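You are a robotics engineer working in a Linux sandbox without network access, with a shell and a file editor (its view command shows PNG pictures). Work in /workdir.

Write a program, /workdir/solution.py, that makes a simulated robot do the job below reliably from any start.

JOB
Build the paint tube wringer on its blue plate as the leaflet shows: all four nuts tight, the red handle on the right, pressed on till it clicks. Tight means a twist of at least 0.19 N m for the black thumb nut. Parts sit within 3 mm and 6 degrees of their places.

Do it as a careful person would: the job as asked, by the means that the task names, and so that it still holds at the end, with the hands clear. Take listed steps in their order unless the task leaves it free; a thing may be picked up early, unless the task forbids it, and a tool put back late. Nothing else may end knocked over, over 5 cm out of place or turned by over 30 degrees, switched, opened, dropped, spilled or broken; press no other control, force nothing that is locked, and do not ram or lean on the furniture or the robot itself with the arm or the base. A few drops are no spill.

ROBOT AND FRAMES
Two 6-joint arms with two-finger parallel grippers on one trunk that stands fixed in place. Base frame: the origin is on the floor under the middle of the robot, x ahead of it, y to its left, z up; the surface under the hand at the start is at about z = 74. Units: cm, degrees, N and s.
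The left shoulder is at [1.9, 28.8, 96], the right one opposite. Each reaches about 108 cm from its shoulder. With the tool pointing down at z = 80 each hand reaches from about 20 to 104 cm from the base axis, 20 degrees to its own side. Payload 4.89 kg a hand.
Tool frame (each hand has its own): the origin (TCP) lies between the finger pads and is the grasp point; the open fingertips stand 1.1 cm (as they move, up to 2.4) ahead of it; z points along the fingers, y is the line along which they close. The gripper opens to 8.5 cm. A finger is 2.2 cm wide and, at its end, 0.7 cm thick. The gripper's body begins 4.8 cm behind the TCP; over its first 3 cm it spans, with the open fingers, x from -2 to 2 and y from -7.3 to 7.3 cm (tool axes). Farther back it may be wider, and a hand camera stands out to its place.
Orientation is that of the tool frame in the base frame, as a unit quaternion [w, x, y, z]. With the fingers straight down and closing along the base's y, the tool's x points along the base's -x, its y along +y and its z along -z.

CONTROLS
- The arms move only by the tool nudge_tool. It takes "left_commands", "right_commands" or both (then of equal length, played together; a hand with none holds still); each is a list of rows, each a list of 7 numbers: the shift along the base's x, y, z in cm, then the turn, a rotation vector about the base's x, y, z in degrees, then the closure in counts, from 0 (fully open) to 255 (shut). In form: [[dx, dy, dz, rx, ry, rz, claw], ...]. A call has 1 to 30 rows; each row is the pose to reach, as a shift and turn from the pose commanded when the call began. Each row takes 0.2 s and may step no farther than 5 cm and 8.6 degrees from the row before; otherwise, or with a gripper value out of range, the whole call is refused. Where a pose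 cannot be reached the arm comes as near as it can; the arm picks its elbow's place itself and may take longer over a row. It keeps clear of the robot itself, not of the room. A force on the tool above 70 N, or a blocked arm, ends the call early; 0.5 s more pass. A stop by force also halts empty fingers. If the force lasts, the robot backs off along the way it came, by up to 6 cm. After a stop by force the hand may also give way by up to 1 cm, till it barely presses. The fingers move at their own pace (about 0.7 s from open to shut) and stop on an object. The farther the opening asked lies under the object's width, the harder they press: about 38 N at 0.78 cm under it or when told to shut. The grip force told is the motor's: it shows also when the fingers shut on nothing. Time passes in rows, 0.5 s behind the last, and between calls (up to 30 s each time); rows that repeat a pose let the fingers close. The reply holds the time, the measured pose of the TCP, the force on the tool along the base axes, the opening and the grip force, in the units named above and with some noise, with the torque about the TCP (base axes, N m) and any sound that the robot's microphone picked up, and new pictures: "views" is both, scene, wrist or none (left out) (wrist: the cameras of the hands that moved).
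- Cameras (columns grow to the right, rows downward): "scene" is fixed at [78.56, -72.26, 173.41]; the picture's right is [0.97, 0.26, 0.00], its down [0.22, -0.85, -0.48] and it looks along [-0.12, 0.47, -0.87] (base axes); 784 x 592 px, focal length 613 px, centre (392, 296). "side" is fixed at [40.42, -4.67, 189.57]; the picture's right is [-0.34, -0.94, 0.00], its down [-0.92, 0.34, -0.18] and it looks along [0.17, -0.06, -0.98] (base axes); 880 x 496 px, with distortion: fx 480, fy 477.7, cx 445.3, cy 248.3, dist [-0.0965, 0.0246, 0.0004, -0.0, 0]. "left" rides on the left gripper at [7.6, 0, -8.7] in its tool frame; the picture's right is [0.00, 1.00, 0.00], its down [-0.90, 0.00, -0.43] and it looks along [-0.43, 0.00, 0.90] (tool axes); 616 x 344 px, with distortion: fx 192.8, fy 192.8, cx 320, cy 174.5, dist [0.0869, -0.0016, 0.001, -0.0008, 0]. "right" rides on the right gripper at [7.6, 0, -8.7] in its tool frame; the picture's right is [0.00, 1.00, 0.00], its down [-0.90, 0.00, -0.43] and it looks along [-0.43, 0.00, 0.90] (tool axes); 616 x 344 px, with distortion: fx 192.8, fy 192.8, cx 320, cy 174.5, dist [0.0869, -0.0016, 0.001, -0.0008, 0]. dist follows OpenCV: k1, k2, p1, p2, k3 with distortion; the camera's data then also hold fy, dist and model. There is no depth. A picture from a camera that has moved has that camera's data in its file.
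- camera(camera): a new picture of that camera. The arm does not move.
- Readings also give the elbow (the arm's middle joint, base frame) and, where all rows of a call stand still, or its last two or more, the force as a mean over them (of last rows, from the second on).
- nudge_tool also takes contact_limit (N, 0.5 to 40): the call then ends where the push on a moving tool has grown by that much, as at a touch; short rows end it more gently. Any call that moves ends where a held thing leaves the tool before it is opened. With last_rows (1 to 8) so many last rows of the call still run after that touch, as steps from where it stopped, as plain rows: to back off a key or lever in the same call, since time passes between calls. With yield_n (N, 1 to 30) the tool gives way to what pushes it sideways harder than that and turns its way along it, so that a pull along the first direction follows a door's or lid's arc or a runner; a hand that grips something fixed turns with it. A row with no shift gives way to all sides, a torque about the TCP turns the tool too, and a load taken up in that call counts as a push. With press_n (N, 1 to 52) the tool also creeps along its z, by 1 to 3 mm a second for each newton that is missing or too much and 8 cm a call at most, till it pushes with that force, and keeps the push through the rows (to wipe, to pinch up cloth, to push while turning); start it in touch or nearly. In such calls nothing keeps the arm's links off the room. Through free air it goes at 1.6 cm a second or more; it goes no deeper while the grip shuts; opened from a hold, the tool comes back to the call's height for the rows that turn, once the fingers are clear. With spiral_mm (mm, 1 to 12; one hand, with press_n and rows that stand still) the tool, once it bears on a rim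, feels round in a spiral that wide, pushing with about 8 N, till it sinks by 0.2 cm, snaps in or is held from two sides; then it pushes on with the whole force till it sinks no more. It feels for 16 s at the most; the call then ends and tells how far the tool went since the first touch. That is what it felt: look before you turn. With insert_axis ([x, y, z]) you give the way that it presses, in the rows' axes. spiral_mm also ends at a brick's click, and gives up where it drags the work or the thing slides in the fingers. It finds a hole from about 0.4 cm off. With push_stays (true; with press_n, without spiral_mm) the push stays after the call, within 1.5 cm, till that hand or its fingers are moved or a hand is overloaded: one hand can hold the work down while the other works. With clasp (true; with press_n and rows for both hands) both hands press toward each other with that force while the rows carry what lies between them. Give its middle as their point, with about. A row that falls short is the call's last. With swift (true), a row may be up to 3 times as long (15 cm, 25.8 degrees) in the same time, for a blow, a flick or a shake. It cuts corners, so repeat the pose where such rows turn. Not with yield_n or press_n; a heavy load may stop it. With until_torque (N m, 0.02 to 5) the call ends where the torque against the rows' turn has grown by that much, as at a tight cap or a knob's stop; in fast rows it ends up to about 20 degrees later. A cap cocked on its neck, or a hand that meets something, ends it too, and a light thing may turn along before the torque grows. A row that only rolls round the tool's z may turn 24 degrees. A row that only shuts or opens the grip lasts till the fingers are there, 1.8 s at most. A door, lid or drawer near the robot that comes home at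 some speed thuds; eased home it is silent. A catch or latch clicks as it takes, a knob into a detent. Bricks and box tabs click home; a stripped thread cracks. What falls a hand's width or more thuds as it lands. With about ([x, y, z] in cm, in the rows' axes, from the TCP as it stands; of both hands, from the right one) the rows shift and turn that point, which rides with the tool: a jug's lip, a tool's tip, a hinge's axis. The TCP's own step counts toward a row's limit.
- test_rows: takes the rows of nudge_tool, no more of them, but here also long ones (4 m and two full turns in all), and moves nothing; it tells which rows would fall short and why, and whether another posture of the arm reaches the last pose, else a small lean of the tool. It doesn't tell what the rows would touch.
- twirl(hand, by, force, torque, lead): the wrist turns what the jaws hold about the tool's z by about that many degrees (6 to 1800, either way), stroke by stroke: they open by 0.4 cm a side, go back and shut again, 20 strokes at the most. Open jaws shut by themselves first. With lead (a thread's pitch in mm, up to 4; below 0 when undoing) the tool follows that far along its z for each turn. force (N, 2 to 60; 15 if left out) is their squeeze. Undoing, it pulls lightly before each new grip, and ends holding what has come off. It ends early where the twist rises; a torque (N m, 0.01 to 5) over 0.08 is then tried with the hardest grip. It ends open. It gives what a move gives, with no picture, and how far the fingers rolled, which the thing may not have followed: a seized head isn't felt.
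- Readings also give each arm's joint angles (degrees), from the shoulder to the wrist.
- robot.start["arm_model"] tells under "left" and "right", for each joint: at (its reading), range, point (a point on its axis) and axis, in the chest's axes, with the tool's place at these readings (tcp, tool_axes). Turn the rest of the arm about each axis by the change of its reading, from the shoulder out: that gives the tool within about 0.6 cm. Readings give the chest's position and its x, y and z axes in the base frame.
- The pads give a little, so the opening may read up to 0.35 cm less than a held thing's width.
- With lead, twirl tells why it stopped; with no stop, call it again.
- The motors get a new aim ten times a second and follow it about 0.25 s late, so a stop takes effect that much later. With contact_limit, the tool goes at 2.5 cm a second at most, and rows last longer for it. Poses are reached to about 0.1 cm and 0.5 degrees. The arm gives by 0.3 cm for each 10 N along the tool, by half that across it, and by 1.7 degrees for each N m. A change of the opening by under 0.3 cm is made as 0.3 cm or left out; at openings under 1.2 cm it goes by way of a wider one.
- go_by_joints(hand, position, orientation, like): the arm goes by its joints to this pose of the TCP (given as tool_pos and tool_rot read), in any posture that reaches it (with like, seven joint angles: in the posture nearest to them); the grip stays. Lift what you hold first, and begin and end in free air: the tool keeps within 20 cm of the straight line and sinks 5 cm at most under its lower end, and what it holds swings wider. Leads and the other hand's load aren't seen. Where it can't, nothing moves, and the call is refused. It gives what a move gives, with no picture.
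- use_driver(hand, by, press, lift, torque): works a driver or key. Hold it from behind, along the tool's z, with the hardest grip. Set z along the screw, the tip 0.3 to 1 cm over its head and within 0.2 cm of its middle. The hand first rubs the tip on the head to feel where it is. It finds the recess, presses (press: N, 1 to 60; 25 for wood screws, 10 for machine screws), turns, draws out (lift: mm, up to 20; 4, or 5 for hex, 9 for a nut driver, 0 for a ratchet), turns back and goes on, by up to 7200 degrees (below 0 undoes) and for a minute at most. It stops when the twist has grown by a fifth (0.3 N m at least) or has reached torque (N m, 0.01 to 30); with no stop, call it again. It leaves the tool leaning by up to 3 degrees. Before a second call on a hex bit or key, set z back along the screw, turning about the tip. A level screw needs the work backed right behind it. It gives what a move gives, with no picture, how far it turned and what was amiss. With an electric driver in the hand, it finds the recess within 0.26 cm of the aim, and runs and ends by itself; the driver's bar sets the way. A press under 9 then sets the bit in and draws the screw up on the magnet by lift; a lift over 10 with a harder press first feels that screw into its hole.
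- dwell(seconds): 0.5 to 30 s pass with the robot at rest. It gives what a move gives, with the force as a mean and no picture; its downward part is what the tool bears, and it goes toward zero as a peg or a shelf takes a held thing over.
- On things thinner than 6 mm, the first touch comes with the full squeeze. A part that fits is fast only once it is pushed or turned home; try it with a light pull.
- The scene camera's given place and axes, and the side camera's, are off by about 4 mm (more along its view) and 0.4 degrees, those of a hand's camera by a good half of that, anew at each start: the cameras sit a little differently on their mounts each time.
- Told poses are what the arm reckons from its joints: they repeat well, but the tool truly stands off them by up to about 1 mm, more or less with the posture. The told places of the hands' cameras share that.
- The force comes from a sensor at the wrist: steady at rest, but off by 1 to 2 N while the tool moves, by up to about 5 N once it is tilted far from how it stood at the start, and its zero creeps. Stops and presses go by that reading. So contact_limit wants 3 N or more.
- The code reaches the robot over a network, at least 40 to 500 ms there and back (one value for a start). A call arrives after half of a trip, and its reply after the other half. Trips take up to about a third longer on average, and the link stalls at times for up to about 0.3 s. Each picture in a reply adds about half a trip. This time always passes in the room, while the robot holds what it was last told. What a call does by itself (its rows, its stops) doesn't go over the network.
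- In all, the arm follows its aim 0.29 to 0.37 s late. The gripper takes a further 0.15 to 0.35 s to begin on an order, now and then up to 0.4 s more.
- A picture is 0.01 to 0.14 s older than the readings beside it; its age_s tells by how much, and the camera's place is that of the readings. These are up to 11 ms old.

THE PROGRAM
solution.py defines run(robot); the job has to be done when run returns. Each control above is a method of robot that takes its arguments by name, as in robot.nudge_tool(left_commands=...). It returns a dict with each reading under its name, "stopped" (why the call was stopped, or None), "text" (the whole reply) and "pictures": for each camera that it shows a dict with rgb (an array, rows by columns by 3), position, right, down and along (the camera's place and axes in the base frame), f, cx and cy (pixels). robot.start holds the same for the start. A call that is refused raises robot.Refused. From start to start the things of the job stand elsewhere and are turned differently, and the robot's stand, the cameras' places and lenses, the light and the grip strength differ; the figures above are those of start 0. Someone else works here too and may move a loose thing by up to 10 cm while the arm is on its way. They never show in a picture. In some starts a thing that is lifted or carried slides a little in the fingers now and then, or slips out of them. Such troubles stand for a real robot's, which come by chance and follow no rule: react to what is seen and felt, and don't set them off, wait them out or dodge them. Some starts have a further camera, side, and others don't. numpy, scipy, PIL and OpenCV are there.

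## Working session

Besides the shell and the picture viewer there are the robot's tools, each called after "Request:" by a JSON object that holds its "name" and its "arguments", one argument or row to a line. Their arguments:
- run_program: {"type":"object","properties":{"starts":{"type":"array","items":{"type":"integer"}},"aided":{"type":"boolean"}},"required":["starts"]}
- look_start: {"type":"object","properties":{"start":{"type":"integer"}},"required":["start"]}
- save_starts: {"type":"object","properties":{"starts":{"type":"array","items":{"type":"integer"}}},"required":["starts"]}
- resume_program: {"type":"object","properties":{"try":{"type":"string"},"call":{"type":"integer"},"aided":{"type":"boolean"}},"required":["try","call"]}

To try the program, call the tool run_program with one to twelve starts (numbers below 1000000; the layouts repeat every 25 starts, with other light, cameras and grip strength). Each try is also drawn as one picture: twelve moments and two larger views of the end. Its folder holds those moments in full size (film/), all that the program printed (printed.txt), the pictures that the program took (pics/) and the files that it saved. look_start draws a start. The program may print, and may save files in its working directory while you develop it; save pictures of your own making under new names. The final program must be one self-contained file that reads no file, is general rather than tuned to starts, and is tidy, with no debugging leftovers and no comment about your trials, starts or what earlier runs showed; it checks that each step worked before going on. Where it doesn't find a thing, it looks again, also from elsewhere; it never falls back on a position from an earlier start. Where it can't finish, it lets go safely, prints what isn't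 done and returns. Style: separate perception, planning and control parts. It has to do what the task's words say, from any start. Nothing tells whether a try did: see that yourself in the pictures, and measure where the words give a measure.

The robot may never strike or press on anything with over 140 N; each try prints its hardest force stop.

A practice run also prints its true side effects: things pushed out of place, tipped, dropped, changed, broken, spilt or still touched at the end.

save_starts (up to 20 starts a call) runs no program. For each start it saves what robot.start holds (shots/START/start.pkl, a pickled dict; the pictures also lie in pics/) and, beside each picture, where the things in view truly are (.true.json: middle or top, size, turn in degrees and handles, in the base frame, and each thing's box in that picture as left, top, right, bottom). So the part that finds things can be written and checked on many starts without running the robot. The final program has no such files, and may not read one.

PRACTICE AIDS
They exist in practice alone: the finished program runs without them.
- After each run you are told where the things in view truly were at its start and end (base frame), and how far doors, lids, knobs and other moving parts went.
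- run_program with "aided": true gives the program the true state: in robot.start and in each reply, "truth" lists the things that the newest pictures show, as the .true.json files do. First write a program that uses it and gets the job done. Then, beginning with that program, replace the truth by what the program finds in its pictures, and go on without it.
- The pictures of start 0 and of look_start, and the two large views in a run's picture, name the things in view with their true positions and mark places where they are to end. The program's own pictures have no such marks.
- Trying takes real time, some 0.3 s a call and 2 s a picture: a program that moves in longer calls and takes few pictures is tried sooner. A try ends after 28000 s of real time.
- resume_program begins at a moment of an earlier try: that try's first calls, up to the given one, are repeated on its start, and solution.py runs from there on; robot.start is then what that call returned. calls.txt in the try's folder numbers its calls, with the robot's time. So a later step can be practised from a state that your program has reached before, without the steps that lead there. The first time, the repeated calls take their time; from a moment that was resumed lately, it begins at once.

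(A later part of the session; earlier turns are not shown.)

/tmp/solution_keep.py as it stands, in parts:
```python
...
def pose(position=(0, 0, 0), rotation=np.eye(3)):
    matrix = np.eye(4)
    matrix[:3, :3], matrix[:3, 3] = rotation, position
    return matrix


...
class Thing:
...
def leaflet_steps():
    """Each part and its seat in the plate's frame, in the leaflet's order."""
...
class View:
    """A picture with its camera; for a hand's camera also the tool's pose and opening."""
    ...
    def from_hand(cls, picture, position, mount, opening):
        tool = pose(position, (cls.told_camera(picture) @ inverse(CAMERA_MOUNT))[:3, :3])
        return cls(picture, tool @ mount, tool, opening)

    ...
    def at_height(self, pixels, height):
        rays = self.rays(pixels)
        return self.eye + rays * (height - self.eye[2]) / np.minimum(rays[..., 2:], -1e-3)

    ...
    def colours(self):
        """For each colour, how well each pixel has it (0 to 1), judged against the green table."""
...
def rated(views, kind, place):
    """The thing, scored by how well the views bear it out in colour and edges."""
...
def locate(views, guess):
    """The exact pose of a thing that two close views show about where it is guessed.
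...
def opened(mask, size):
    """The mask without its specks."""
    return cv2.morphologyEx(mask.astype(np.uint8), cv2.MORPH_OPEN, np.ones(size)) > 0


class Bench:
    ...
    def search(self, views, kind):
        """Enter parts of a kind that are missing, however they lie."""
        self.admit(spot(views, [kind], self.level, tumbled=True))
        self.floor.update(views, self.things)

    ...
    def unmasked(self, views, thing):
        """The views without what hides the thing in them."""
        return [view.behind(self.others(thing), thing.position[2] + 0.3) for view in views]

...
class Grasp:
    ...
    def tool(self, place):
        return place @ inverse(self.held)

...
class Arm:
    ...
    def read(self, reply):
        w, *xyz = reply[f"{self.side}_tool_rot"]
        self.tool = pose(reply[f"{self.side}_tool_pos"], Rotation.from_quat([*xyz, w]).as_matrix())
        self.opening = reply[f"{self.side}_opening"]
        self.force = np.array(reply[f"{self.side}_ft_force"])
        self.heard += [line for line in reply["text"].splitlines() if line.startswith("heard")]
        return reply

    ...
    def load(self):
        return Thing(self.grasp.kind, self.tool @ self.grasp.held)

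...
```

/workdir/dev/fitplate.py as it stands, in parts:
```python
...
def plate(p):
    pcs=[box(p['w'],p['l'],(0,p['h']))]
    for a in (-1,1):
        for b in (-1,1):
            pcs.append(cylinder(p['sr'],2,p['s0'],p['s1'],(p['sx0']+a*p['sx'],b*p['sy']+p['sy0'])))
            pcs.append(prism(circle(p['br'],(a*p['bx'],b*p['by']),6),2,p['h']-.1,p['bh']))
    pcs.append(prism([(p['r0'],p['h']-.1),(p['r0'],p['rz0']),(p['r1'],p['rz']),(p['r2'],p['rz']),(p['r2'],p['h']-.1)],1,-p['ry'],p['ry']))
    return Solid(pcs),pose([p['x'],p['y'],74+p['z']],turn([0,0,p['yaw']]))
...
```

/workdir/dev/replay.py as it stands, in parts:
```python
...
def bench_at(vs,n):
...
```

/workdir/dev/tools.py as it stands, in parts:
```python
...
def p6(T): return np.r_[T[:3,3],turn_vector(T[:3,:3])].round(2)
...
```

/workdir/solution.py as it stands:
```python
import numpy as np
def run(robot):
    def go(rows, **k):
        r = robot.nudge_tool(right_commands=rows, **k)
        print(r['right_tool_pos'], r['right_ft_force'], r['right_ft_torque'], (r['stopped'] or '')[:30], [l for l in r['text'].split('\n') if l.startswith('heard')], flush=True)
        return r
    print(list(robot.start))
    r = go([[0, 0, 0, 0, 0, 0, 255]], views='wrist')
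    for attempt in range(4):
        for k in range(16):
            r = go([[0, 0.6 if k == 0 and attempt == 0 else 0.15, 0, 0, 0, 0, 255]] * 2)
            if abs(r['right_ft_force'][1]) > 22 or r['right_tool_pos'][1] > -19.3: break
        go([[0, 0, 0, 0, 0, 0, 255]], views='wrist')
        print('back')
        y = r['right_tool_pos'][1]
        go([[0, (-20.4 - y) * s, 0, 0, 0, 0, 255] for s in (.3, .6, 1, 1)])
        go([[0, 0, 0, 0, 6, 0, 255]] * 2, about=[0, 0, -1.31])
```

```bash
cd /workdir && for d in runs/008_start0 runs/009_start{53,55,59,61,62,63}; do echo "== $d"; n=$(grep -n "press_on>feel" $d/trace.txt | tail -1 | cut -d: -f1); grep "= seat_pose" $d/trace.txt | tail -1 | cut -c1-60; sed -n "$((n-1)),$((n+7))p" $d/trace.txt | cut -c1-150 | sed 's/stopped in row/S/; s/(right hand): the force.*//; s/seat>press_on/po/; s/^#[0-9]* [0-9]*s r//' | grep "po"; done; cat runs/009_*/trace.txt | grep "= in_fingers" | python3 -c "
import sys,re,numpy as np
for l in sys.stdin:
    m=re.search(r'in_fingers (.*?) d\[(.*?)\] r\[(.*?)\] hits(\S+)(.*)',l)
    d=np.array(m[2].split(),float); r=np.array(m[3].split(),float)
    if np.linalg.norm(d)>.2 or abs(r[1])>4.5 or float(m[4])<.45: print(l.strip()[13:130])
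"
```

```text
== runs/008_start0
   = seat_pose [ 73.51 -23.93  80.9  127.27 127.21  -0.08] c
 po>line_up>settle>move [ 73.47 -26.04  80.94] yaw-90 ln0 F [-1.4  0.4 -0.6] w 5.8 
 po>feel [ 73.52 -24.04  80.97] yaw-90 ln0 F [-1.8 -1.7 -0.4] w 5.8 ['S 18 
 po [ 73.54 -24.01  80.98] yaw-90 ln0 F [-2.6 -7.8  0.4] w 5.8 
 po [ 73.53 -23.98  80.98] yaw-90 ln1 F [ -1.9 -14.9   0.3] w 5.8 
 po [ 73.5  -23.86  80.99] yaw-90 ln1 F [ -3.1 -20.6   0.4] w 5.8 ['heard: snap']
 po [ 73.48 -23.9   80.96] yaw-90 ln0 F [-1.8 -2.3 -0.2] w 5.8 
 po [ 73.45 -23.91  80.96] yaw-90 ln0 F [-1.9  0.  -0.8] w 5.8 
== runs/009_start53
   = seat_pose [ 83.48 -28.92  80.94 127.33 127.2   -0.04] c
 po>line_up>settle>move [ 83.49 -31.    80.92] yaw-90 ln0 F [-0.7 -1.5 -1.2] w 5.83 
 po>feel [ 83.46 -28.97  80.98] yaw-90 ln0 F [-1.3 -4.  -1. ] w 5.83 ['S 18 
 po [ 83.43 -28.94  81.  ] yaw-90 ln1 F [-0.7 -9.9 -0.8] w 5.83 
 po [ 83.48 -28.86  81.02] yaw-90 ln1 F [ -2.9 -13.5   0.3] w 5.81 ['heard: snap']
 po [ 83.43 -28.83  81.  ] yaw-90 ln0 F [-0.7 -5.5 -1.6] w 5.81 
 po [ 83.43 -28.84  80.99] yaw-90 ln0 F [-0.7 -2.2 -1.4] w 5.81 
== runs/009_start55
   = seat_pose [  78.5   -23.86   80.96 -127.15 -127.22   -0
 po>line_up>settle>move [ 78.47 -25.94  81.03] yaw-90 ln0 F [-0.4  0.3 -2. ] w 5.8 
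 po>feel [ 78.54 -23.84  80.99] yaw-90 ln0 F [-0.2 -2.4 -1.2] w 5.8 ['S 18 
 po [ 78.52 -23.8   81.01] yaw-90 ln1 F [-0.2 -7.9 -0.8] w 5.8 
 po [ 78.52 -23.78  81.05] yaw-91 ln1 F [ -0.4 -15.8  -1. ] w 5.8 
 po [ 78.54 -23.76  81.05] yaw-91 ln1 F [ -0.2 -21.6  -0.7] w 5.8 
 po [ 78.57 -23.64  81.03] yaw-90 ln1 F [ -1.5 -27.   -0.6] w 5.8 ['heard: snap']
 po [ 78.55 -23.69  81.02] yaw-90 ln1 F [ 0.5 -3.2 -1.5] w 5.8 
 po [ 78.53 -23.69  81.02] yaw-90 ln1 F [ 0.5 -2.5 -1.5] w 5.8 
== runs/009_start59
   = seat_pose [  73.48  -18.95   80.88 -127.28 -127.12   -0
 po>line_up>settle>move [ 73.52 -21.04  80.83] yaw-90 ln1 F [ 0.4  0.4 -0.1] w 5.8 
 po>feel [ 73.57 -18.92  80.91] yaw-90 ln0 F [ 0.4 -1.8  0.5] w 5.8 ['S 18 
 po [ 73.55 -18.9   80.91] yaw-90 ln0 F [ 0.6 -8.1  2.6] w 5.8 
 po [ 73.58 -18.87  80.92] yaw-90 ln0 F [ -0.5 -15.7   2.8] w 5.8 
 po [ 73.62 -18.87  80.94] yaw-90 ln0 F [ -0.4 -22.9   3.1] w 5.8 
 po [ 73.62 -18.76  80.96] yaw-90 ln1 F [ -2.5 -26.7   3.2] w 5.8 ['heard: snap']
 po [ 73.58 -18.8   80.93] yaw-90 ln0 F [-0.1 -4.9  1.9] w 5.8 
 po [ 73.58 -18.81  80.89] yaw-90 ln0 F [ 0.3 -0.6  2.5] w 5.8 
== runs/009_start61
   = seat_pose [  68.48  -28.98   80.8  -127.31 -127.14   -0
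 po>line_up>settle>move [ 68.47 -31.08  80.82] yaw-90 ln0 F [-0.4  0.  -0.3] w 5.8 
 po>feel [ 68.5  -29.02  80.88] yaw-90 ln0 F [-0.6 -1.7  0.5] w 5.8 ['S 18 
 po [ 68.52 -29.    80.88] yaw-90 ln0 F [-0.7 -8.1  2. ] w 5.8 
 po [ 68.52 -28.97  80.9 ] yaw-90 ln1 F [ -1.4 -16.6   2.5] w 5.8 
 po [ 68.53 -28.92  80.91] yaw-90 ln1 F [ -1.2 -24.3   2.7] w 5.8 
 po [ 68.52 -28.82  80.91] yaw-90 ln1 F [ -1.  -29.5   3.2] w 5.8 ['heard: snap']
 po [ 68.49 -28.86  80.86] yaw-90 ln0 F [ 0.5 -3.5  1.2] w 5.8 
 po [ 68.49 -28.88  80.85] yaw-90 ln0 F [-0.6 -1.   2.1] w 5.8 
== runs/009_start62
   = seat_pose [ 78.5  -33.97  80.8  127.27 127.22  -0.08] c
 po>line_up>settle>move [ 78.49 -36.07  80.83] yaw-90 ln0 F [-0.2 -0.4 -0.4] w 5.81 
 po>feel [ 78.52 -33.98  80.89] yaw-90 ln0 F [ 0.2 -1.9  0.7] w 5.81 ['S 18 
 po [ 78.55 -33.95  80.9 ] yaw-90 ln0 F [-0.7 -8.5  2.5] w 5.81 
 po [ 78.52 -33.93  80.91] yaw-90 ln1 F [  0.6 -15.1   2.4] w 5.81 
 po [ 78.54 -33.9   80.93] yaw-90 ln1 F [  0.3 -22.8   2.6] w 5.81 
 po [ 78.56 -33.79  80.95] yaw-90 ln1 F [ -2.  -28.    1.8] w 5.81 ['heard: snap']
 po [ 78.54 -33.84  80.9 ] yaw-90 ln0 F [-1.  -2.8  1.7] w 5.81 
 po [ 78.55 -33.84  80.89] yaw-90 ln0 F [-0.3 -2.6  1.5] w 5.81 
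== runs/009_start63
   = seat_pose [ 73.52 -18.9   81.05 127.16 127.25  -0.17] c
 po>line_up>settle>move [ 73.57 -21.07  81.1 ] yaw-90 ln0 F [ 0.  -0.3  0.2] w 5.81 
 po>feel [ 73.63 -18.86  81.09] yaw-90 ln0 F [-0.5 -2.1  0.3] w 5.81 ['S 18 
 po [ 73.62 -18.82  81.09] yaw-90 ln1 F [-0.6 -9.   0.2] w 5.81 
 po [ 73.63 -18.77  81.09] yaw-90 ln1 F [ -0.6 -17.3   0.5] w 5.81 
 po [ 73.63 -18.67  81.1 ] yaw-90 ln1 F [ -1.2 -20.7   0.9] w 5.81 ['heard: snap']
 po [ 73.59 -18.72  81.08] yaw-90 ln1 F [ 0.4 -3.3 -0.5] w 5.81 
 po [ 73.58 -18.74  81.05] yaw-90 ln0 F [-0.1  0.   0. ] w 5.81 
bronze block d[-0.14 -0.    0.21] r[ 0.01 -2.    0.02] hits0.78 TRUE-[-0.16  0.07  0.17] tilt 0 cpu0.0
red bar d[-0.13  0.    0.2 ] r[ 0.02  1.35 -0.01] hits0.90 TRUE-[ 0.   -0.23  0.04] tilt 0 cpu0.0
red handle d[ 0.21  0.01 -0.28] r[-0.08  0.92  0.13] hits0.73  cpu0.0
silver roller d[-0.18  0.01  0.13] r[-0.01 -2.28  0.2 ] hits0.62 TRUE-[-0.03  0.15  0.18] tilt 90 cpu0.0
silver roller d[ 0.14 -0.01 -0.26] r[ 0.01  2.81 -0.24] hits0.62 TRUE-[ 0.01  0.02 -0.12] tilt 90 cpu0.0
white block d[-0.16  0.    0.3 ] r[-0.01 -1.49  0.03] hits0.58 TRUE-[-0.11 -0.05  0.11] tilt 0 cpu0.0
white block d[-0.17  0.    0.24] r[-0.02  0.8   0.02] hits0.78 TRUE-[-0.15  0.09  0.02] tilt 0 cpu0.0
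red bar d[-0.13  0.    0.16] r[0.   4.35 0.01] hits0.91 TRUE-[0.03 0.27 0.2 ] tilt 0 cpu0.0
red handle d[-0.  -0.   0.2] r[ 0.01 -0.87 -0.02] hits0.42  cpu0.0
black spacer d[-0.11 -0.01  0.23] r[ 0.07 -1.48 -0.04] hits0.77 TRUE-[0.05 0.09 0.13] tilt 0 cpu0.0
gold roller d[ 0.12  0.01 -0.17] r[ 0.    1.02 -0.04] hits0.68 TRUE-[-0.   -0.97 -0.26] tilt 89 cpu0.0
white block d[-0.14  0.01  0.2 ] r[ 0.01 -1.45  0.05] hits0.60 TRUE-[-0.15 -0.06  0.11] tilt 0 cpu0.0
white block d[-0.15 -0.    0.19] r[-0.04 -0.21  0.05] hits0.88 TRUE-[-0.09  0.15  0.03] tilt 0 cpu0.0
red bar d[-0.04  0.01  0.1 ] r[-0.11  5.16  0.13] hits0.92 TRUE-[-0.04  0.03 -0.  ] tilt 0 cpu0.0
red handle d[ 0.13  0.   -0.19] r[-0.01  0.2   0.07] hits0.80  cpu0.0
red handle d[ 0.17  0.   -0.22] r[0.01 1.26 0.09] hits0.75  cpu0.0
gold roller d[ 0.09  0.01 -0.25] r[0.   0.86 0.17] hits0.50 TRUE-[-0.15 -0.89 -0.29] tilt 90 cpu0.0
thumb nut d[ 0.02  0.01 -0.01] r[ 0.    4.85 -0.  ] hits0.79 TRUE-[-0.02  0.07 -0.07] tilt 46 cpu0.0
white block d[-0.15  0.01  0.18] r[ 0.03 -1.04 -0.06] hits0.79 TRUE-[-0.03 -0.17  0.13] tilt 0 cpu0.0
white block d[-0.13  0.01  0.18] r[-0.03 -0.26  0.08] hits0.58 TRUE-[-0.1  -0.07 -0.02] tilt 0 cpu0.0
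white block d[-0.12  0.02  0.22] r[ 0.01  0.45 -0.01] hits0.65 TRUE-[-0.11 -0.14  0.17] tilt 0 cpu0.0
red bar d[-0.18 -0.    0.23] r[ 0.02 -0.04 -0.03] hits0.88 TRUE-[-0.03 -0.27  0.27] tilt 0 cpu0.0
red handle d[ 0.19  0.01 -0.25] r[-0.07  0.92  0.1 ] hits0.73  cpu0.0
bronze block d[-0.06 -0.    0.09] r[-0.02  8.57  0.05] hits0.74 TRUE-[-0.07  0.06  0.07] tilt 0 cpu0.0
bronze block d[ 0.03 -0.02 -0.06] r[-0.01  6.54 -0.03] hits0.65 TRUE-[-0.1   0.04 -0.04] tilt 0 cpu0.0
silver roller d[ 0.3   0.   -0.49] r[0.   3.69 0.02] hits0.64 TRUE-[-0.03 -0.04 -0.36] tilt 90 cpu0.0
red bar d[-0.13 -0.    0.16] r[ 0.    0.6  -0.02] hits0.90 TRUE-[-0.02  0.17  0.18] tilt 0 cpu0.0
thumb nut d[ 0.38  0.   -0.5 ] r[ 0.   -2.83  0.  ] hits0.30 TRUE-[ -4.29 -53.96   7.14] tilt 0 cpu0.0
thumb nut d[ 0.14 -0.   -0.23] r[-0.   -1.99 -0.  ] hits0.43 TRUE-[ -2.55 -10.65   4.28] tilt 0 cpu0.0
thumb nut d[ 0.37  0.   -0.45] r[ 0.   -2.97  0.  ] hits0.27 TRUE-[  2.47 -10.45   7.2 ] tilt 0 cpu0.0
thumb nut d[ 0.21  0.   -0.18] r[ 0.   -1.65  0.  ] hits0.43 TRUE-[ 5.82 -0.01 -3.43] tilt 0 cpu0.0
thumb nut d[ 0.3   0.   -0.36] r[ 0.   -2.94  0.  ] hits0.49 TRUE-[11.55  7.27  4.26] tilt 0 cpu0.0
thumb nut d[ 0.31  0.   -0.34] r[ 0.   -2.01  0.  ] hits0.24 TRUE-[11.18  7.37  7.29] tilt 0 cpu0.0
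thumb nut d[ 0.24  0.01 -0.21] r[-0.   -1.22 -0.  ] hits0.35 TRUE-[ 5.74  0.03 -3.4 ] tilt 0 cpu0.0
thumb nut d[ 0.34  0.   -0.41] r[-0.   -2.72 -0.  ] hits0.47 TRUE-[11.57  7.34  4.3 ] tilt 0 cpu0.0
thumb nut d[ 0.34  0.   -0.38] r[ 0.  -2.3  0. ] hits0.29 TRUE-[11.23  7.42  7.24] tilt 0 cpu0.0
thumb nut d[ 0.25  0.01 -0.26] r[-0.   -1.35 -0.  ] hits0.39 TRUE-[ 5.77 -0.02 -3.46] tilt 0 cpu0.0
thumb nut d[ 0.31  0.   -0.38] r[ 0.   -2.28  0.  ] hits0.45 TRUE-[11.5   7.32  4.3 ] tilt 0 cpu0.0
thumb nut d[ 0.32  0.   -0.34] r[ 0.   -2.14  0.  ] hits0.29 TRUE-[11.19  7.42  7.3 ] tilt 0 cpu0.0
thumb nut d[ 0.26  0.01 -0.27] r[ 0.   -1.67  0.  ] hits0.35 TRUE-[ 5.76 -0.02 -3.45] tilt 0 cpu0.0
thumb nut d[ 0.34  0.   -0.4 ] r[ 0.   -2.51  0.  ] hits0.42 TRUE-[11.5   7.32  4.36] tilt 0 cpu0.0
thumb nut d[ 0.37  0.   -0.38] r[ 0.   -2.33  0.  ] hits0.22 TRUE-[11.25  7.39  7.26] tilt 0 cpu0.0
thumb nut d[ 0.22  0.   -0.27] r[ 0.   -1.82  0.  ] hits0.41 TRUE-[ 5.8   0.04 -3.43] tilt 0 cpu0.0
thumb nut d[ 0.3   0.   -0.38] r[ 0.   -2.35  0.  ] hits0.42 TRUE-[11.5   7.31  4.23] tilt 0 cpu0.0
thumb nut d[ 0.34 -0.   -0.36] r[ 0.   -2.19  0.  ] hits0.26 TRUE-[11.18  7.4   7.27] tilt 0 cpu0.0
thumb nut d[ 0.25  0.01 -0.29] r[ 0.   -2.24  0.  ] hits0.45 TRUE-[ 5.76  0.01 -3.45] tilt 0 cpu0.0
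thumb nut d[ 0.3   0.   -0.37] r[ 0.   -2.53  0.  ] hits0.43 TRUE-[11.48  7.28  4.29] tilt 0 cpu0.0
white block d[0.02 0.01 0.25] r[-0.04  1.08  0.16] hits0.83 TRUE-[-0.07  0.02 -0.07] tilt 0 cpu0.0
white block d[-0.14  0.01  0.19] r[-0.02  0.54  0.02] hits0.64 TRUE-[-0.07 -0.04  0.01] tilt 0 cpu0.0
white block d[-0.16  0.01  0.16] r[-0.01 -1.2   0.03] hits0.47 TRUE-[-0.15 -0.09  0.25] tilt 0 cpu0.0
red bar d[-0.14 -0.    0.2 ] r[-0.03  1.03  0.04] hits0.87 TRUE-[-0.03 -0.13  0.24] tilt 0 cpu0.0
red bar d[-0.14 -0.    0.18] r[-0.01 -0.14  0.01] hits0.85 TRUE-[0.03 0.25 0.26] tilt 0 cpu0.0
red handle d[-0.12 -0.    0.23] r[-0.01 -2.58  0.07] hits0.66  cpu0.0
cheek d[-0.09  0.    0.18] r[-0.23  0.4   0.18] hits0.52 TRUE-[-0.05 -0.11  0.04] tilt 0 cpu0.0
silver roller d[ 0.12  0.01 -0.18] r[-0.    1.15 -0.08] hits0.55 TRUE-[-0.02  0.21 -0.42] tilt 91 cpu0.0
red bar d[-0.01 -0.    0.01] r[-0.03  5.42  0.02] hits0.91 TRUE-[-0.    0.11 -0.01] tilt 1 cpu0.0
red bar d[-0.06  0.    0.09] r[-0.04  5.77  0.05] hits0.93 TRUE-[0.01 0.21 0.15] tilt 7 cpu0.0
red handle d[-0.11 -0.    0.21] r[-0.02 -1.95  0.08] hits0.67  cpu0.0
bronze block d[-0.14 -0.01  0.25] r[ 0.01 -0.65  0.07] hits0.89 TRUE-[-0.06 -0.13  0.17] tilt 0 cpu0.0
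bronze block d[-0.13 -0.01  0.17] r[ 0.04 -1.76 -0.02] hits0.92 TRUE-[-0.    0.04  0.11] tilt 0 cpu0.0
black spacer d[-0.09 -0.02  0.19] r[ 0.01 -1.55  0.04] hits0.77 TRUE-[-0.07  0.01  0.14] tilt 0 cpu0.0
red bar d[-0.14  0.    0.21] r[ 0.14  1.01 -0.18] hits0.90 TRUE-[-0.01 -0.19  0.  ] tilt 1 cpu0.0
red bar d[-0.13 -0.01  0.17] r[-0.08 -1.95  0.1 ] hits0.81 TRUE-[ 0.02  0.1  -0.06] tilt 0 cpu0.0
```

```bash
cd /workdir && python3 - <<'E'
import re,glob,numpy as np
np.set_printoptions(precision=2,suppress=True)
allp=[]
for f in sorted(glob.glob('runs/009_*/trace.txt'))+['runs/008_start0/trace.txt']:
    L=open(f).read().split('\n'); prev=None
    for i,l in enumerate(L):
        m=re.search(r'in_fingers (.*?) d\[(.*?)\] r\[(.*?)\] hits(\S+)(.*)',l)
        if not m: continue
        d=np.array(m[2].split(),float); r=np.array(m[3].split(),float); t=re.search(r'tilt (\S+)',m[5]); t=t and float(t[1])
        perp=d[0]*.81+d[2]*.58; second='check_grasp' in L[i-1]
        if 'start58' in f and 'nut' in m[1]: continue
        if second: allp.append((m[1],perp,r[1]))
        if second and (abs(perp)>.05 or abs(r[1])>2.5 or (t is not None and t not in(0,1,2,89,90,91))): print(f[5:16],L[i-1][:5],'set' if 'set_down' in L[i-1] else '   ',m[1],d,'perp%.2f'%perp,'r',r[1],m[4],m[5][:40],'| first',prev)
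        prev=(round(perp,2),r[1],t)
for k in sorted({a[0] for a in allp}):
    a=np.array([x[1:] for x in allp if x[0]==k]); print(k,len(a),a.mean(0),a.std(0))
E
```

```text
009_start53 #209      silver roller [ 0.14 -0.01 -0.26] perp-0.04 r 2.81 0.62  TRUE-[ 0.01  0.02 -0.12] tilt 90 cpu0.0 | first (np.float64(-0.07), np.float64(-2.28), 90.0)
009_start53 #448      red bar [-0.13  0.    0.16] perp-0.01 r 4.35 0.91  TRUE-[0.03 0.27 0.2 ] tilt 0 cpu0.0 | first (np.float64(-0.05), np.float64(-3.21), 0.0)
009_start53 #597      red handle [-0.  -0.   0.2] perp0.12 r -0.87 0.42   cpu0.0 | first (np.float64(-0.1), np.float64(-2.9), None)
009_start54 #352      white block [ 0.03  0.01 -0.05] perp-0.00 r 3.69 0.85  TRUE-[-0.12  0.02  0.06] tilt 0 cpu0.0 | first (np.float64(0.0), np.float64(-1.45), 0.0)
009_start54 #439      red bar [-0.02 -0.    0.03] perp0.00 r -1.66 0.95  TRUE-[-0.03  0.08  0.07] tilt 3 cpu0.0 | first (np.float64(0.03), np.float64(5.16), 0.0)
009_start54 #490      thumb nut [-0.03 -0.    0.02] perp-0.01 r 2.97 0.87  TRUE-[ 0.04  0.01 -0.08] tilt 0 cpu0.0 | first (np.float64(0.02), np.float64(-0.12), 0.0)
009_start55 #228      silver roller [ 0.01 -0.03 -0.17] perp-0.09 r 2.56 0.68  TRUE-[ 0.05 -0.07 -0.24] tilt 90 cpu0.0 | first (np.float64(0.02), np.float64(-1.23), 90.0)
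009_start55 #335      white block [ 0.03 -0.   -0.07] perp-0.02 r 2.54 0.88  TRUE-[-0.05 -0.02 -0.  ] tilt 0 cpu0.0 | first (np.float64(0.01), np.float64(-1.27), 0.0)
009_start55 #535      thumb nut [ 0.02  0.   -0.01] perp0.01 r 0.91 0.69  TRUE-[ 0.    0.03 -0.11] tilt 4 cpu0.0 | first (np.float64(0.01), np.float64(4.85), 46.0)
009_start56 #388      red bar [-0.09 -0.    0.11] perp-0.01 r 4.23 0.91  TRUE-[0.06 0.14 0.11] tilt 1 cpu0.0 | first (np.float64(-0.0), np.float64(-3.49), 0.0)
009_start57 #97 2     bronze block [ 0.03 -0.02 -0.06] perp-0.01 r 6.54 0.65  TRUE-[-0.1   0.04 -0.04] tilt 0 cpu0.0 | first (np.float64(0.0), np.float64(8.57), 0.0)
009_start57 #157      silver roller [ 0.3   0.   -0.49] perp-0.04 r 3.69 0.64  TRUE-[-0.03 -0.04 -0.36] tilt 90 cpu0.0 | first (np.float64(0.01), np.float64(-1.66), 90.0)
009_start57 #428      thumb nut [-0.03  0.    0.04] perp-0.00 r 0.08 0.81  TRUE-[-0.01  0.01 -0.11] tilt 4 cpu0.0 | first (np.float64(0.04), np.float64(0.17), 17.0)
009_start57 #458      thumb nut [-0.03  0.    0.13] perp0.05 r 2.59 0.77  TRUE-[ 0.11 -0.01 -0.15] tilt 1 cpu0.0 | first (np.float64(0.01), np.float64(-0.11), 0.0)
009_start57 #468  set thumb nut [-0.06  0.    0.13] perp0.03 r 3.37 0.85  TRUE-[ 0.04  0.03 -0.06] tilt 0 cpu0.0 | first (np.float64(0.05), np.float64(2.59), 1.0)
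009_start58 #366      red bar [ 0. -0.  0.] perp0.00 r 0.91 0.96  TRUE-[-0.01  0.08  0.05] tilt 3 cpu0.0 | first (np.float64(-0.01), np.float64(2.94), 1.0)
009_start58 #391      red bar [-0.09  0.    0.12] perp-0.00 r 4.46 0.91  TRUE-[0.04 0.16 0.14] tilt 1 cpu0.0 | first (np.float64(-0.04), np.float64(-3.77), 1.0)
009_start59 #280      gold roller [ 0.13 -0.05  0.04] perp0.13 r 1.17 0.65  TRUE-[ 0.04 -0.79 -0.01] tilt 90 cpu0.0 | first (np.float64(0.01), np.float64(-2.32), 90.0)
009_start59 #306      white block [0.02 0.01 0.25] perp0.16 r 1.08 0.83  TRUE-[-0.07  0.02 -0.07] tilt 0 cpu0.0 | first (np.float64(-0.0), np.float64(0.29), 0.0)
009_start61 #611      red handle [-0.12 -0.    0.23] perp0.04 r -2.58 0.66   cpu0.0 | first (np.float64(0.01), np.float64(1.65), None)
009_start62 #378      red bar [-0.01 -0.    0.01] perp-0.00 r 5.42 0.91  TRUE-[-0.    0.11 -0.01] tilt 1 cpu0.0 | first (np.float64(-0.01), np.float64(-3.49), 1.0)
009_start62 #401      red bar [-0.06  0.    0.09] perp0.00 r 5.77 0.93  TRUE-[0.01 0.21 0.15] tilt 7 cpu0.0 | first (np.float64(-0.02), np.float64(2.68), 0.0)
009_start63 #224      silver roller [-0.05 -0.01  0.02] perp-0.03 r -0.95 0.66  TRUE-[-0.   -0.06 -0.29] tilt 92 cpu0.0 | first (np.float64(-0.07), np.float64(0.72), 90.0)
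009_start63 #449      red bar [-0.09  0.    0.1 ] perp-0.01 r 2.83 0.91  TRUE-[0.02 0.11 0.02] tilt 1 cpu0.0 | first (np.float64(-0.01), np.float64(-1.95), 0.0)
008_start0/ #381      red bar [-0.07  0.    0.08] perp-0.01 r 4.28 0.92  TRUE-[0.01 0.17 0.14] tilt 1 cpu0.0 | first (np.float64(-0.01), np.float64(-2.94), 0.0)
black spacer 29 [ 0.   -0.29] [0.   0.65]
bronze block 32 [ 0.   -0.22] [0.01 1.56]
cheek 35 [-0.02 -0.13] [0.01 0.28]
gold roller 12 [0.02 0.33] [0.04 0.52]
red bar 24 [-0.   1.5] [0.01 2.09]
red handle 18 [ 0.01 -0.62] [0.03 0.96]
silver roller 13 [-0.02  0.91] [0.03 1.3 ]
thumb nut 57 [0.   0.72] [0.01 0.67]
white block 31 [0.  0.8] [0.03 1.  ]
```

```bash
cd /workdir && cp /tmp/solution_keep.py solution.py && python3 - <<'E'
import re,glob,collections,numpy as np,json
D=collections.defaultdict(list); Lc=collections.defaultdict(list)
for f in sorted(glob.glob('runs/009_*/trace.txt')):
    for l in open(f):
        if '= confirm' in l: D[re.search(r'confirm \[(.*?) \[',l)[1]].append('/'.join(x[2:] for x in re.findall(r'sc(\S+)',l)))
        if '= locate' in l: Lc[re.search(r'locate (.*?) \[',l)[1]].append(float(re.search(r'sc(\S+)',l)[1]))
for k,v in D.items(): print(k,' '.join(v))
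print()
for k,v in Lc.items(): print(k,sorted(v)[:14],np.median(v))
T=collections.Counter()
for s in range(25):
    th={}
    for f in glob.glob(f'shots/{s}/pics/*.true.json'):
        d=json.load(open(f)); d=d if isinstance(d,list) else d.get('things',d)
        for t in d: th[t['name'],tuple(t['centre'])]=t
    for t in th.values(): T[t['name'],t.get('tilt')]+=1
print(T)
E
```

```text
cheek 70 69 63 63 70 57 72 63 64 67 70 62 63 62 74 71 60 64 64 60 68 60 60 60
bronze block 00/67/62 00/67/63 00/73/00 00/00/00 00/72/00 00/00/00 00/55/69 00/00/00 00/58/66 00/68/00 00/00/00 00/66/60 00/66/66 00/00/00 00/68/63 00/66/69 00/64/71 00/65/68 00/60/64 00/00/00 00/00/00 00/56/66 00/61/46 00/66/60
silver roller 68 62 54 63 59 51 63 62 58 57 68 58
black spacer 00/48/65 00/63/36 00/60/50 00/62/00 00/61/47 00/65/00 00/54/57 00/65/00 00/48/61 00/65/35 00/37/50 00/62/00 00/54/55 00/64/32 00/51/60 00/62/36 00/43/66 00/53/51 00/51/30 00/48/47 00/62/00 00/49/61 00/63/30
gold roller 65 66 65 61 59 59 67 65 61 58 63
white block 86 86 65 86 86 81 87 69 83 89 66 84 73 74 86 89 82 79 89 86 69 71
red bar 85 87 80 67 73 78 75 60 79 78 76 69 76 78 78 81 81 71 73 68 75 64
thumb nut 74 72 63 60 74 74 60 57 74 73 50 52 72 72 58 53 72 71 58 51 72 72 68 56 73 68 52 50 72 70 41/51/62 57 73 70 54 53 73 71 48 56
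red handle 64 49 52 79 58 68 67 69 69

cheek [0.0, 0.0, 0.0, 0.61, 0.65, 0.65, 0.65, 0.66, 0.66, 0.66, 0.66, 0.67, 0.67, 0.67] 0.69
bronze block [0.0, 0.0, 0.0, 0.7, 0.71, 0.73, 0.75, 0.76, 0.76, 0.76, 0.76, 0.77, 0.77, 0.77] 0.78
silver roller [0.7, 0.72, 0.72, 0.72, 0.73, 0.73, 0.73, 0.73, 0.74, 0.74, 0.74, 0.76] 0.73
black spacer [0.0, 0.0, 0.0, 0.0, 0.3, 0.43, 0.46, 0.73, 0.77, 0.77, 0.78, 0.79, 0.8, 0.8] 0.81
gold roller [0.64, 0.67, 0.68, 0.69, 0.69, 0.69, 0.71, 0.71, 0.71, 0.72, 0.72] 0.69
white block [0.74, 0.76, 0.77, 0.77, 0.78, 0.79, 0.79, 0.81, 0.81, 0.82, 0.82, 0.82, 0.82, 0.82] 0.825
red bar [0.83, 0.85, 0.87, 0.87, 0.87, 0.87, 0.88, 0.89, 0.89, 0.89, 0.9, 0.9, 0.91, 0.91] 0.9
thumb nut [0.67, 0.68, 0.69, 0.7, 0.7, 0.7, 0.71, 0.72, 0.75, 0.75, 0.75, 0.77, 0.78, 0.78] 0.81
red handle [0.74, 0.78, 0.78, 0.78, 0.78, 0.78, 0.8, 0.8, 0.81, 0.81, 0.82, 0.83, 0.83, 0.83] 0.8
Counter({('black thumb nut', 0): 93, ('wringer cheek', 0): 50, ('bronze bearing block', 0): 50, ('black spacer block', 0): 50, ('white bearing block', 0): 50, ('red bridge bar', 0): 50, ('silver roller', 90): 25, ('gold roller', 90): 25, ('black thumb nut', 46): 2, ('black thumb nut', 55): 1, ('black thumb nut', 16): 1, ('black thumb nut', 17): 1, ('black thumb nut', 48): 1, ('black thumb nut', 51): 1})
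```

```bash
cd /workdir && cat > /tmp/t6.py <<'E'
import sys; sys.path.insert(0,'/workdir/dev')
from replay import *
vs=load('009_start58')
iv=[v for v in vs if 'inspect' in v.tag and v.n>380]
for pair in (iv[6:8],iv[10:12]):
    c=pair[0].tool[:3,3]+8*pair[0].tool[:3,2]
    for k in (SPACER,WHITE,BRONZE,NUT):
        k.colour='black'
        t=locate(pair,Thing(k,pose(c))); print(k.name,p6(t.place),round(t.score,2),round(t.evidence))
for k,c in((WHITE,'grey'),(BRONZE,'yellow')): k.colour=c
# absent scores
import collections
D=collections.defaultdict(list)
for run in (51,53,54,56,59,62):
    vs=load(f'009_start{run}')
    for v in vs:
        if 'confirm' not in v.tag: continue
        B=bench_at(vs,v.n); n=sum(t.kind in PARTS for t in B.fixed)
        for kind,seat in leaflet_steps()[n:n+1]:
            s=Thing(kind,B.plate.place@pose(seat))
            D[kind.name].append(round(rated(B.unmasked([v],s),kind,s.place).score,2))
for k,v in D.items(): print(k,sorted(map(float,v))[::-1][:8])
E
OMP_NUM_THREADS=1 timeout 500 python -u /tmp/t6.py
```

```text
black spacer [  76.07   40.28   74.26   15.52 -105.92   24.08] 0.45 -5
white block [ 75.99  40.11  74.96 -90.27  33.44  90.69] 0.5 18
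bronze block [ 75.96  40.25  74.64 -25.65 -84.46 -50.09] 0.52 17
thumb nut [75.82 40.32 75.1   0.   -0.    9.81] 0.68 36
black spacer [ 69.01  -3.36  74.27 -61.72  87.06  36.3 ] 0.48 2
white block [ 68.93  -3.25  74.8   45.22 -72.93  76.96] 0.52 25
bronze block [ 69.05  -2.92  74.85 -66.18 -76.56 -89.58] 0.52 28
thumb nut [68.97 -3.13 75.05  0.    0.   19.13] 0.72 45
cheek [0.0, 0.0, 0.0, 0.0, 0.0, 0.0]
bronze block [0.0, 0.0, 0.0, 0.0, 0.0, 0.0, 0.0, 0.0]
silver roller [0.04, 0.03, 0.03, 0.03, 0.02, 0.02, 0.0, 0.0]
black spacer [0.1, 0.0, 0.0, 0.0, 0.0, 0.0, 0.0, 0.0]
gold roller [0.05, 0.04, 0.0, 0.0, 0.0, 0.0, 0.0, 0.0]
white block [0.27, 0.25, 0.25, 0.24, 0.23, 0.22, 0.22, 0.22]
red bar [0.0, 0.0, 0.0, 0.0, 0.0, 0.0, 0.0, 0.0]
thumb nut [0.06, 0.05, 0.04, 0.04, 0.04, 0.03, 0.0, 0.0]
red handle [0.0, 0.0, 0.0, 0.0, 0.0, 0.0]
```

```bash
cd /workdir && cat > /tmp/t7.py <<'E'
import sys; sys.path.insert(0,'/workdir/dev')
from replay import *
for s in range(25):
    st=pickle.load(open(f'/workdir/shots/{s}/start.pkl','rb')); out=[]
    for side in ('right','left'):
        v=View.from_hand(st['pictures'][side],st[side+'_tool_pos'],CAMERA_MOUNT,8.5)
        m=opened(v.colours['table']>.5,(7,7)); r,c=np.nonzero(m)
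        P=v.at_height(np.c_[c,r][::5],74); top=v.at_height(np.array([[320,0]]),74)[0,0]
        out.append((round(np.percentile(P[:,0],.2)),round(top),round(np.percentile(P[:,1],.2))))
    print(s,out)
E
OMP_NUM_THREADS=1 timeout 500 python -u /tmp/t7.py; cat dev/t_tumble.py dev/t_plan.py
```

```text
0 [(32, 26, -73), (35, 35, -72)]
1 [(46, 45, -68), (44, 43, -61)]
2 [(33, 26, -83), (37, 37, -82)]
3 [(42, 35, -78), (42, 36, -77)]
4 [(43, 33, -78), (42, 36, -74)]
5 [(41, 41, -73), (37, 27, -72)]
6 [(40, 40, -73), (38, 38, -70)]
7 [(37, 32, -84), (38, 37, -82)]
8 [(31, 31, -78), (38, 37, -77)]
9 [(41, 41, -68), (37, 37, -63)]
10 [(48, 48, -68), (35, 34, -65)]
11 [(34, 34, -78), (38, 37, -75)]
12 [(38, 32, -83), (38, 38, -77)]
13 [(39, 39, -68), (35, 35, -68)]
14 [(39, 38, -68), (35, 35, -67)]
15 [(42, 42, -68), (38, 38, -67)]
16 [(32, 26, -83), (37, 36, -81)]
17 [(37, 37, -67), (42, 42, -64)]
18 [(38, 32, -78), (38, 38, -76)]
19 [(44, 44, -68), (38, 38, -68)]
20 [(37, 29, -78), (39, 38, -75)]
21 [(34, 33, -78), (37, 36, -77)]
22 [(37, 29, -73), (38, 36, -72)]
23 [(43, 43, -78), (43, 35, -77)]
24 [(38, 22, -78), (38, 37, -76)]
import sys; sys.path.insert(0,'/workdir/dev')
from replay import *
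from t_plan import bench_of
from collections import Counter
rng=np.random.default_rng(int(sys.argv[1])); res={}
for trial in range(int(sys.argv[2])):
    B,_=bench_of([28,47,30,48][trial%4]); PL=planners(B); steps=leaflet_steps(); k=rng.integers(len(steps))
    if len(sys.argv)>3: k=rng.choice([i for i,s in enumerate(steps) if sys.argv[3] in s[0].name])
    for kind,seat in steps[:k+1]:
        x=[t for t in B.loose if t.kind is kind][0]; B.loose.remove(x); B.fixed.append(Thing(kind,B.plate.place@pose(seat)))
    B.fixed.pop(); rest=kind.rests[rng.integers(len(kind.rests))]
    for _ in range(200):
        u=rng.random()*.8; p=(1-u)*x.position+u*B.plate.position+rng.normal(size=3)*3; p[2]=B.level+kind.height(rest)
        T=pose(p,turn(rng.random()*360*Z)@rest)
        if B.clearance([(kind.solid,shifted(T,.2*Z))])>.25: break
    x=Thing(kind,T); B.loose.append(x); t0=time.time(); log=[]; tilt0=round(kind.tilt(T))
    for n in range(6):
        if PL['right'].grasp_for_seat(x): log.append('ok'); break
        for side in sorted(PL,key=lambda s:x.apart(PL[s].reach.pivot)):
            g=PL[side].grasp_to_shift(x)
            if g: break
        if not g: log.append('FAIL near=%.1f'%B.clearance([(kind.solid,shifted(x.place,.01*Z))],x,far=9) ); break
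        B.loose.remove(x); D=PL[side].set_down_pose(g[0],g[1],kind.rests); x=Thing(kind,D@g[0].held); B.loose.append(x); log.append('%s%d(%d,%d)'%(side[0],round(kind.tilt(x.place)),round(lean(g[1])),round(lean(D))))
    dt=time.time()-t0; res.setdefault((kind.name,tilt0),[]).append(len(log)-1 if log[-1]=='ok' else -1)
    if log[-1]!='ok' or dt>6: print(kind.name,tilt0,p6(T),log,'t%.1f'%dt)
for k in sorted(res): print(k,dict(Counter(res[k])))
import sys; sys.path.insert(0,'/workdir/dev')
from tools import *
from t_survey import cal as cal0
def bench_of(s):
    f=f'/tmp/bench{s}.pkl'; K={k.name:k for k in PARTS+[BOARD,PLATE,CRADLE]}
    if not os.path.exists(f):
        vs,th=survey(s)
        R=[v for v in vs if v.side=='right' and v.tag!='lean']; L=[v for v in vs if v.side=='left']
        P=spot(R[:6],[PLATE],74)[0]; m,P.place=calibrate(best_views(R,P,9),shifted(P.place,(0,0,74-P.position[2])),(1,1,.01,3))
        ml,_=calibrate(L,P.place,(.03,.03,.03,.05))
        V=[v.remounted(m if v.side=='right' else ml) for v in vs if v.tag=='survey']
        B=Bench(P); B.take_stock(V)
        lean=[v.remounted(m) for v in vs if v.tag=='lean']
        for i in range(0,len(lean),3):
            g=min((t for t in B.loose if t.kind is NUT),key=lambda t:t.apart(lean[i].tool[:3,3])); g.place=locate(B.unmasked([lean[i],lean[i+2]],g),g).place
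        B.floor.update(V+lean,B.things)
        pickle.dump(([(t.kind.name,t.place,t.score) for t in B.fixed],[(t.kind.name,t.place,t.score) for t in B.loose],B.floor,th),open(f,'wb'))
    a,b,F,th=pickle.load(open(f,'rb'))
    a,b=[[Thing(K[n],p,sc) for n,p,sc in l] for l in (a,b)]
    B=Bench(a[0]); B.fixed,B.loose,B.floor=a,b,F
    return B,th
st=pickle.load(open('/workdir/shots/0/start.pkl','rb'))
if __name__=='__main__':
  for s in [int(a) for a in sys.argv[1:]]:
    B,th=bench_of(s); PL={k:Planner(B,Reach(st,k)) for k in ('right','left')}
    miss=[k.name for k,T,_ in true_poses(th) if not any(x.kind is k and x.apart(T[:3,3])<1 for x in B.loose)]
    print('==',s,[t.kind.name for t in B.fixed],len(B.loose),miss); now=hand_pose((70,-10,95))
    for kind,seat in leaflet_steps():
        t0=time.time(); x=[t for t in B.loose if t.kind is kind][0]; seat=B.plate.place@pose(seat)
        g=PL['right'].grasp_for_seat(x); side='right'; note=''
        if g is None:
            for side in sorted(PL,key=lambda k:x.apart(PL[k].reach.pivot)):
                g=PL[side].grasp_to_shift(x)
                if g: break
        try:
            P=PL[side]; a,b=P.viewpoints(x,now); P.route(now,a,8.5); P.route(a,b,8.5)
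            if g is None: note='NO GRASP'
            else:
                G,T=g; P.route(b,backed(T),G.opening); B.loose.remove(x)
                if not G.fit_for_seat:
                    D=P.set_down_pose(G,T,kind.rests[:1]); P.route(shifted(T,2*Z),shifted(D,3*Z),G.width,G); note='relay %s to %s'%(side,D[:2,3].round(0))
                else:
                    D=P.seat_pose(G,seat,T); hv=shifted(D,(0,-3,0) if kind is HANDLE else (0,0,kind.mouth+74-seat[2,3]+1.2)); P.route(shifted(T,2*Z),hv,G.width,G)
                if lean(T)>1 or note or G.opening-G.width<.85 or lean(a)>1: note+=' lean %.0f open+%.1f w%.1f tips %.2f view %.0f'%(lean(T),G.opening-G.width,G.width,tip_ahead(G.width)-G.held[2,3],lean(a))
        except Trouble as e: note+=' TROUBLE '+str(e)
        if x in B.loose: B.loose.remove(x)
        B.fixed.append(Thing(kind,seat))
        if note or time.time()-t0>3: print('  ',kind.name,x.position.round(0),note,'t%.1f'%(time.time()-t0))
```

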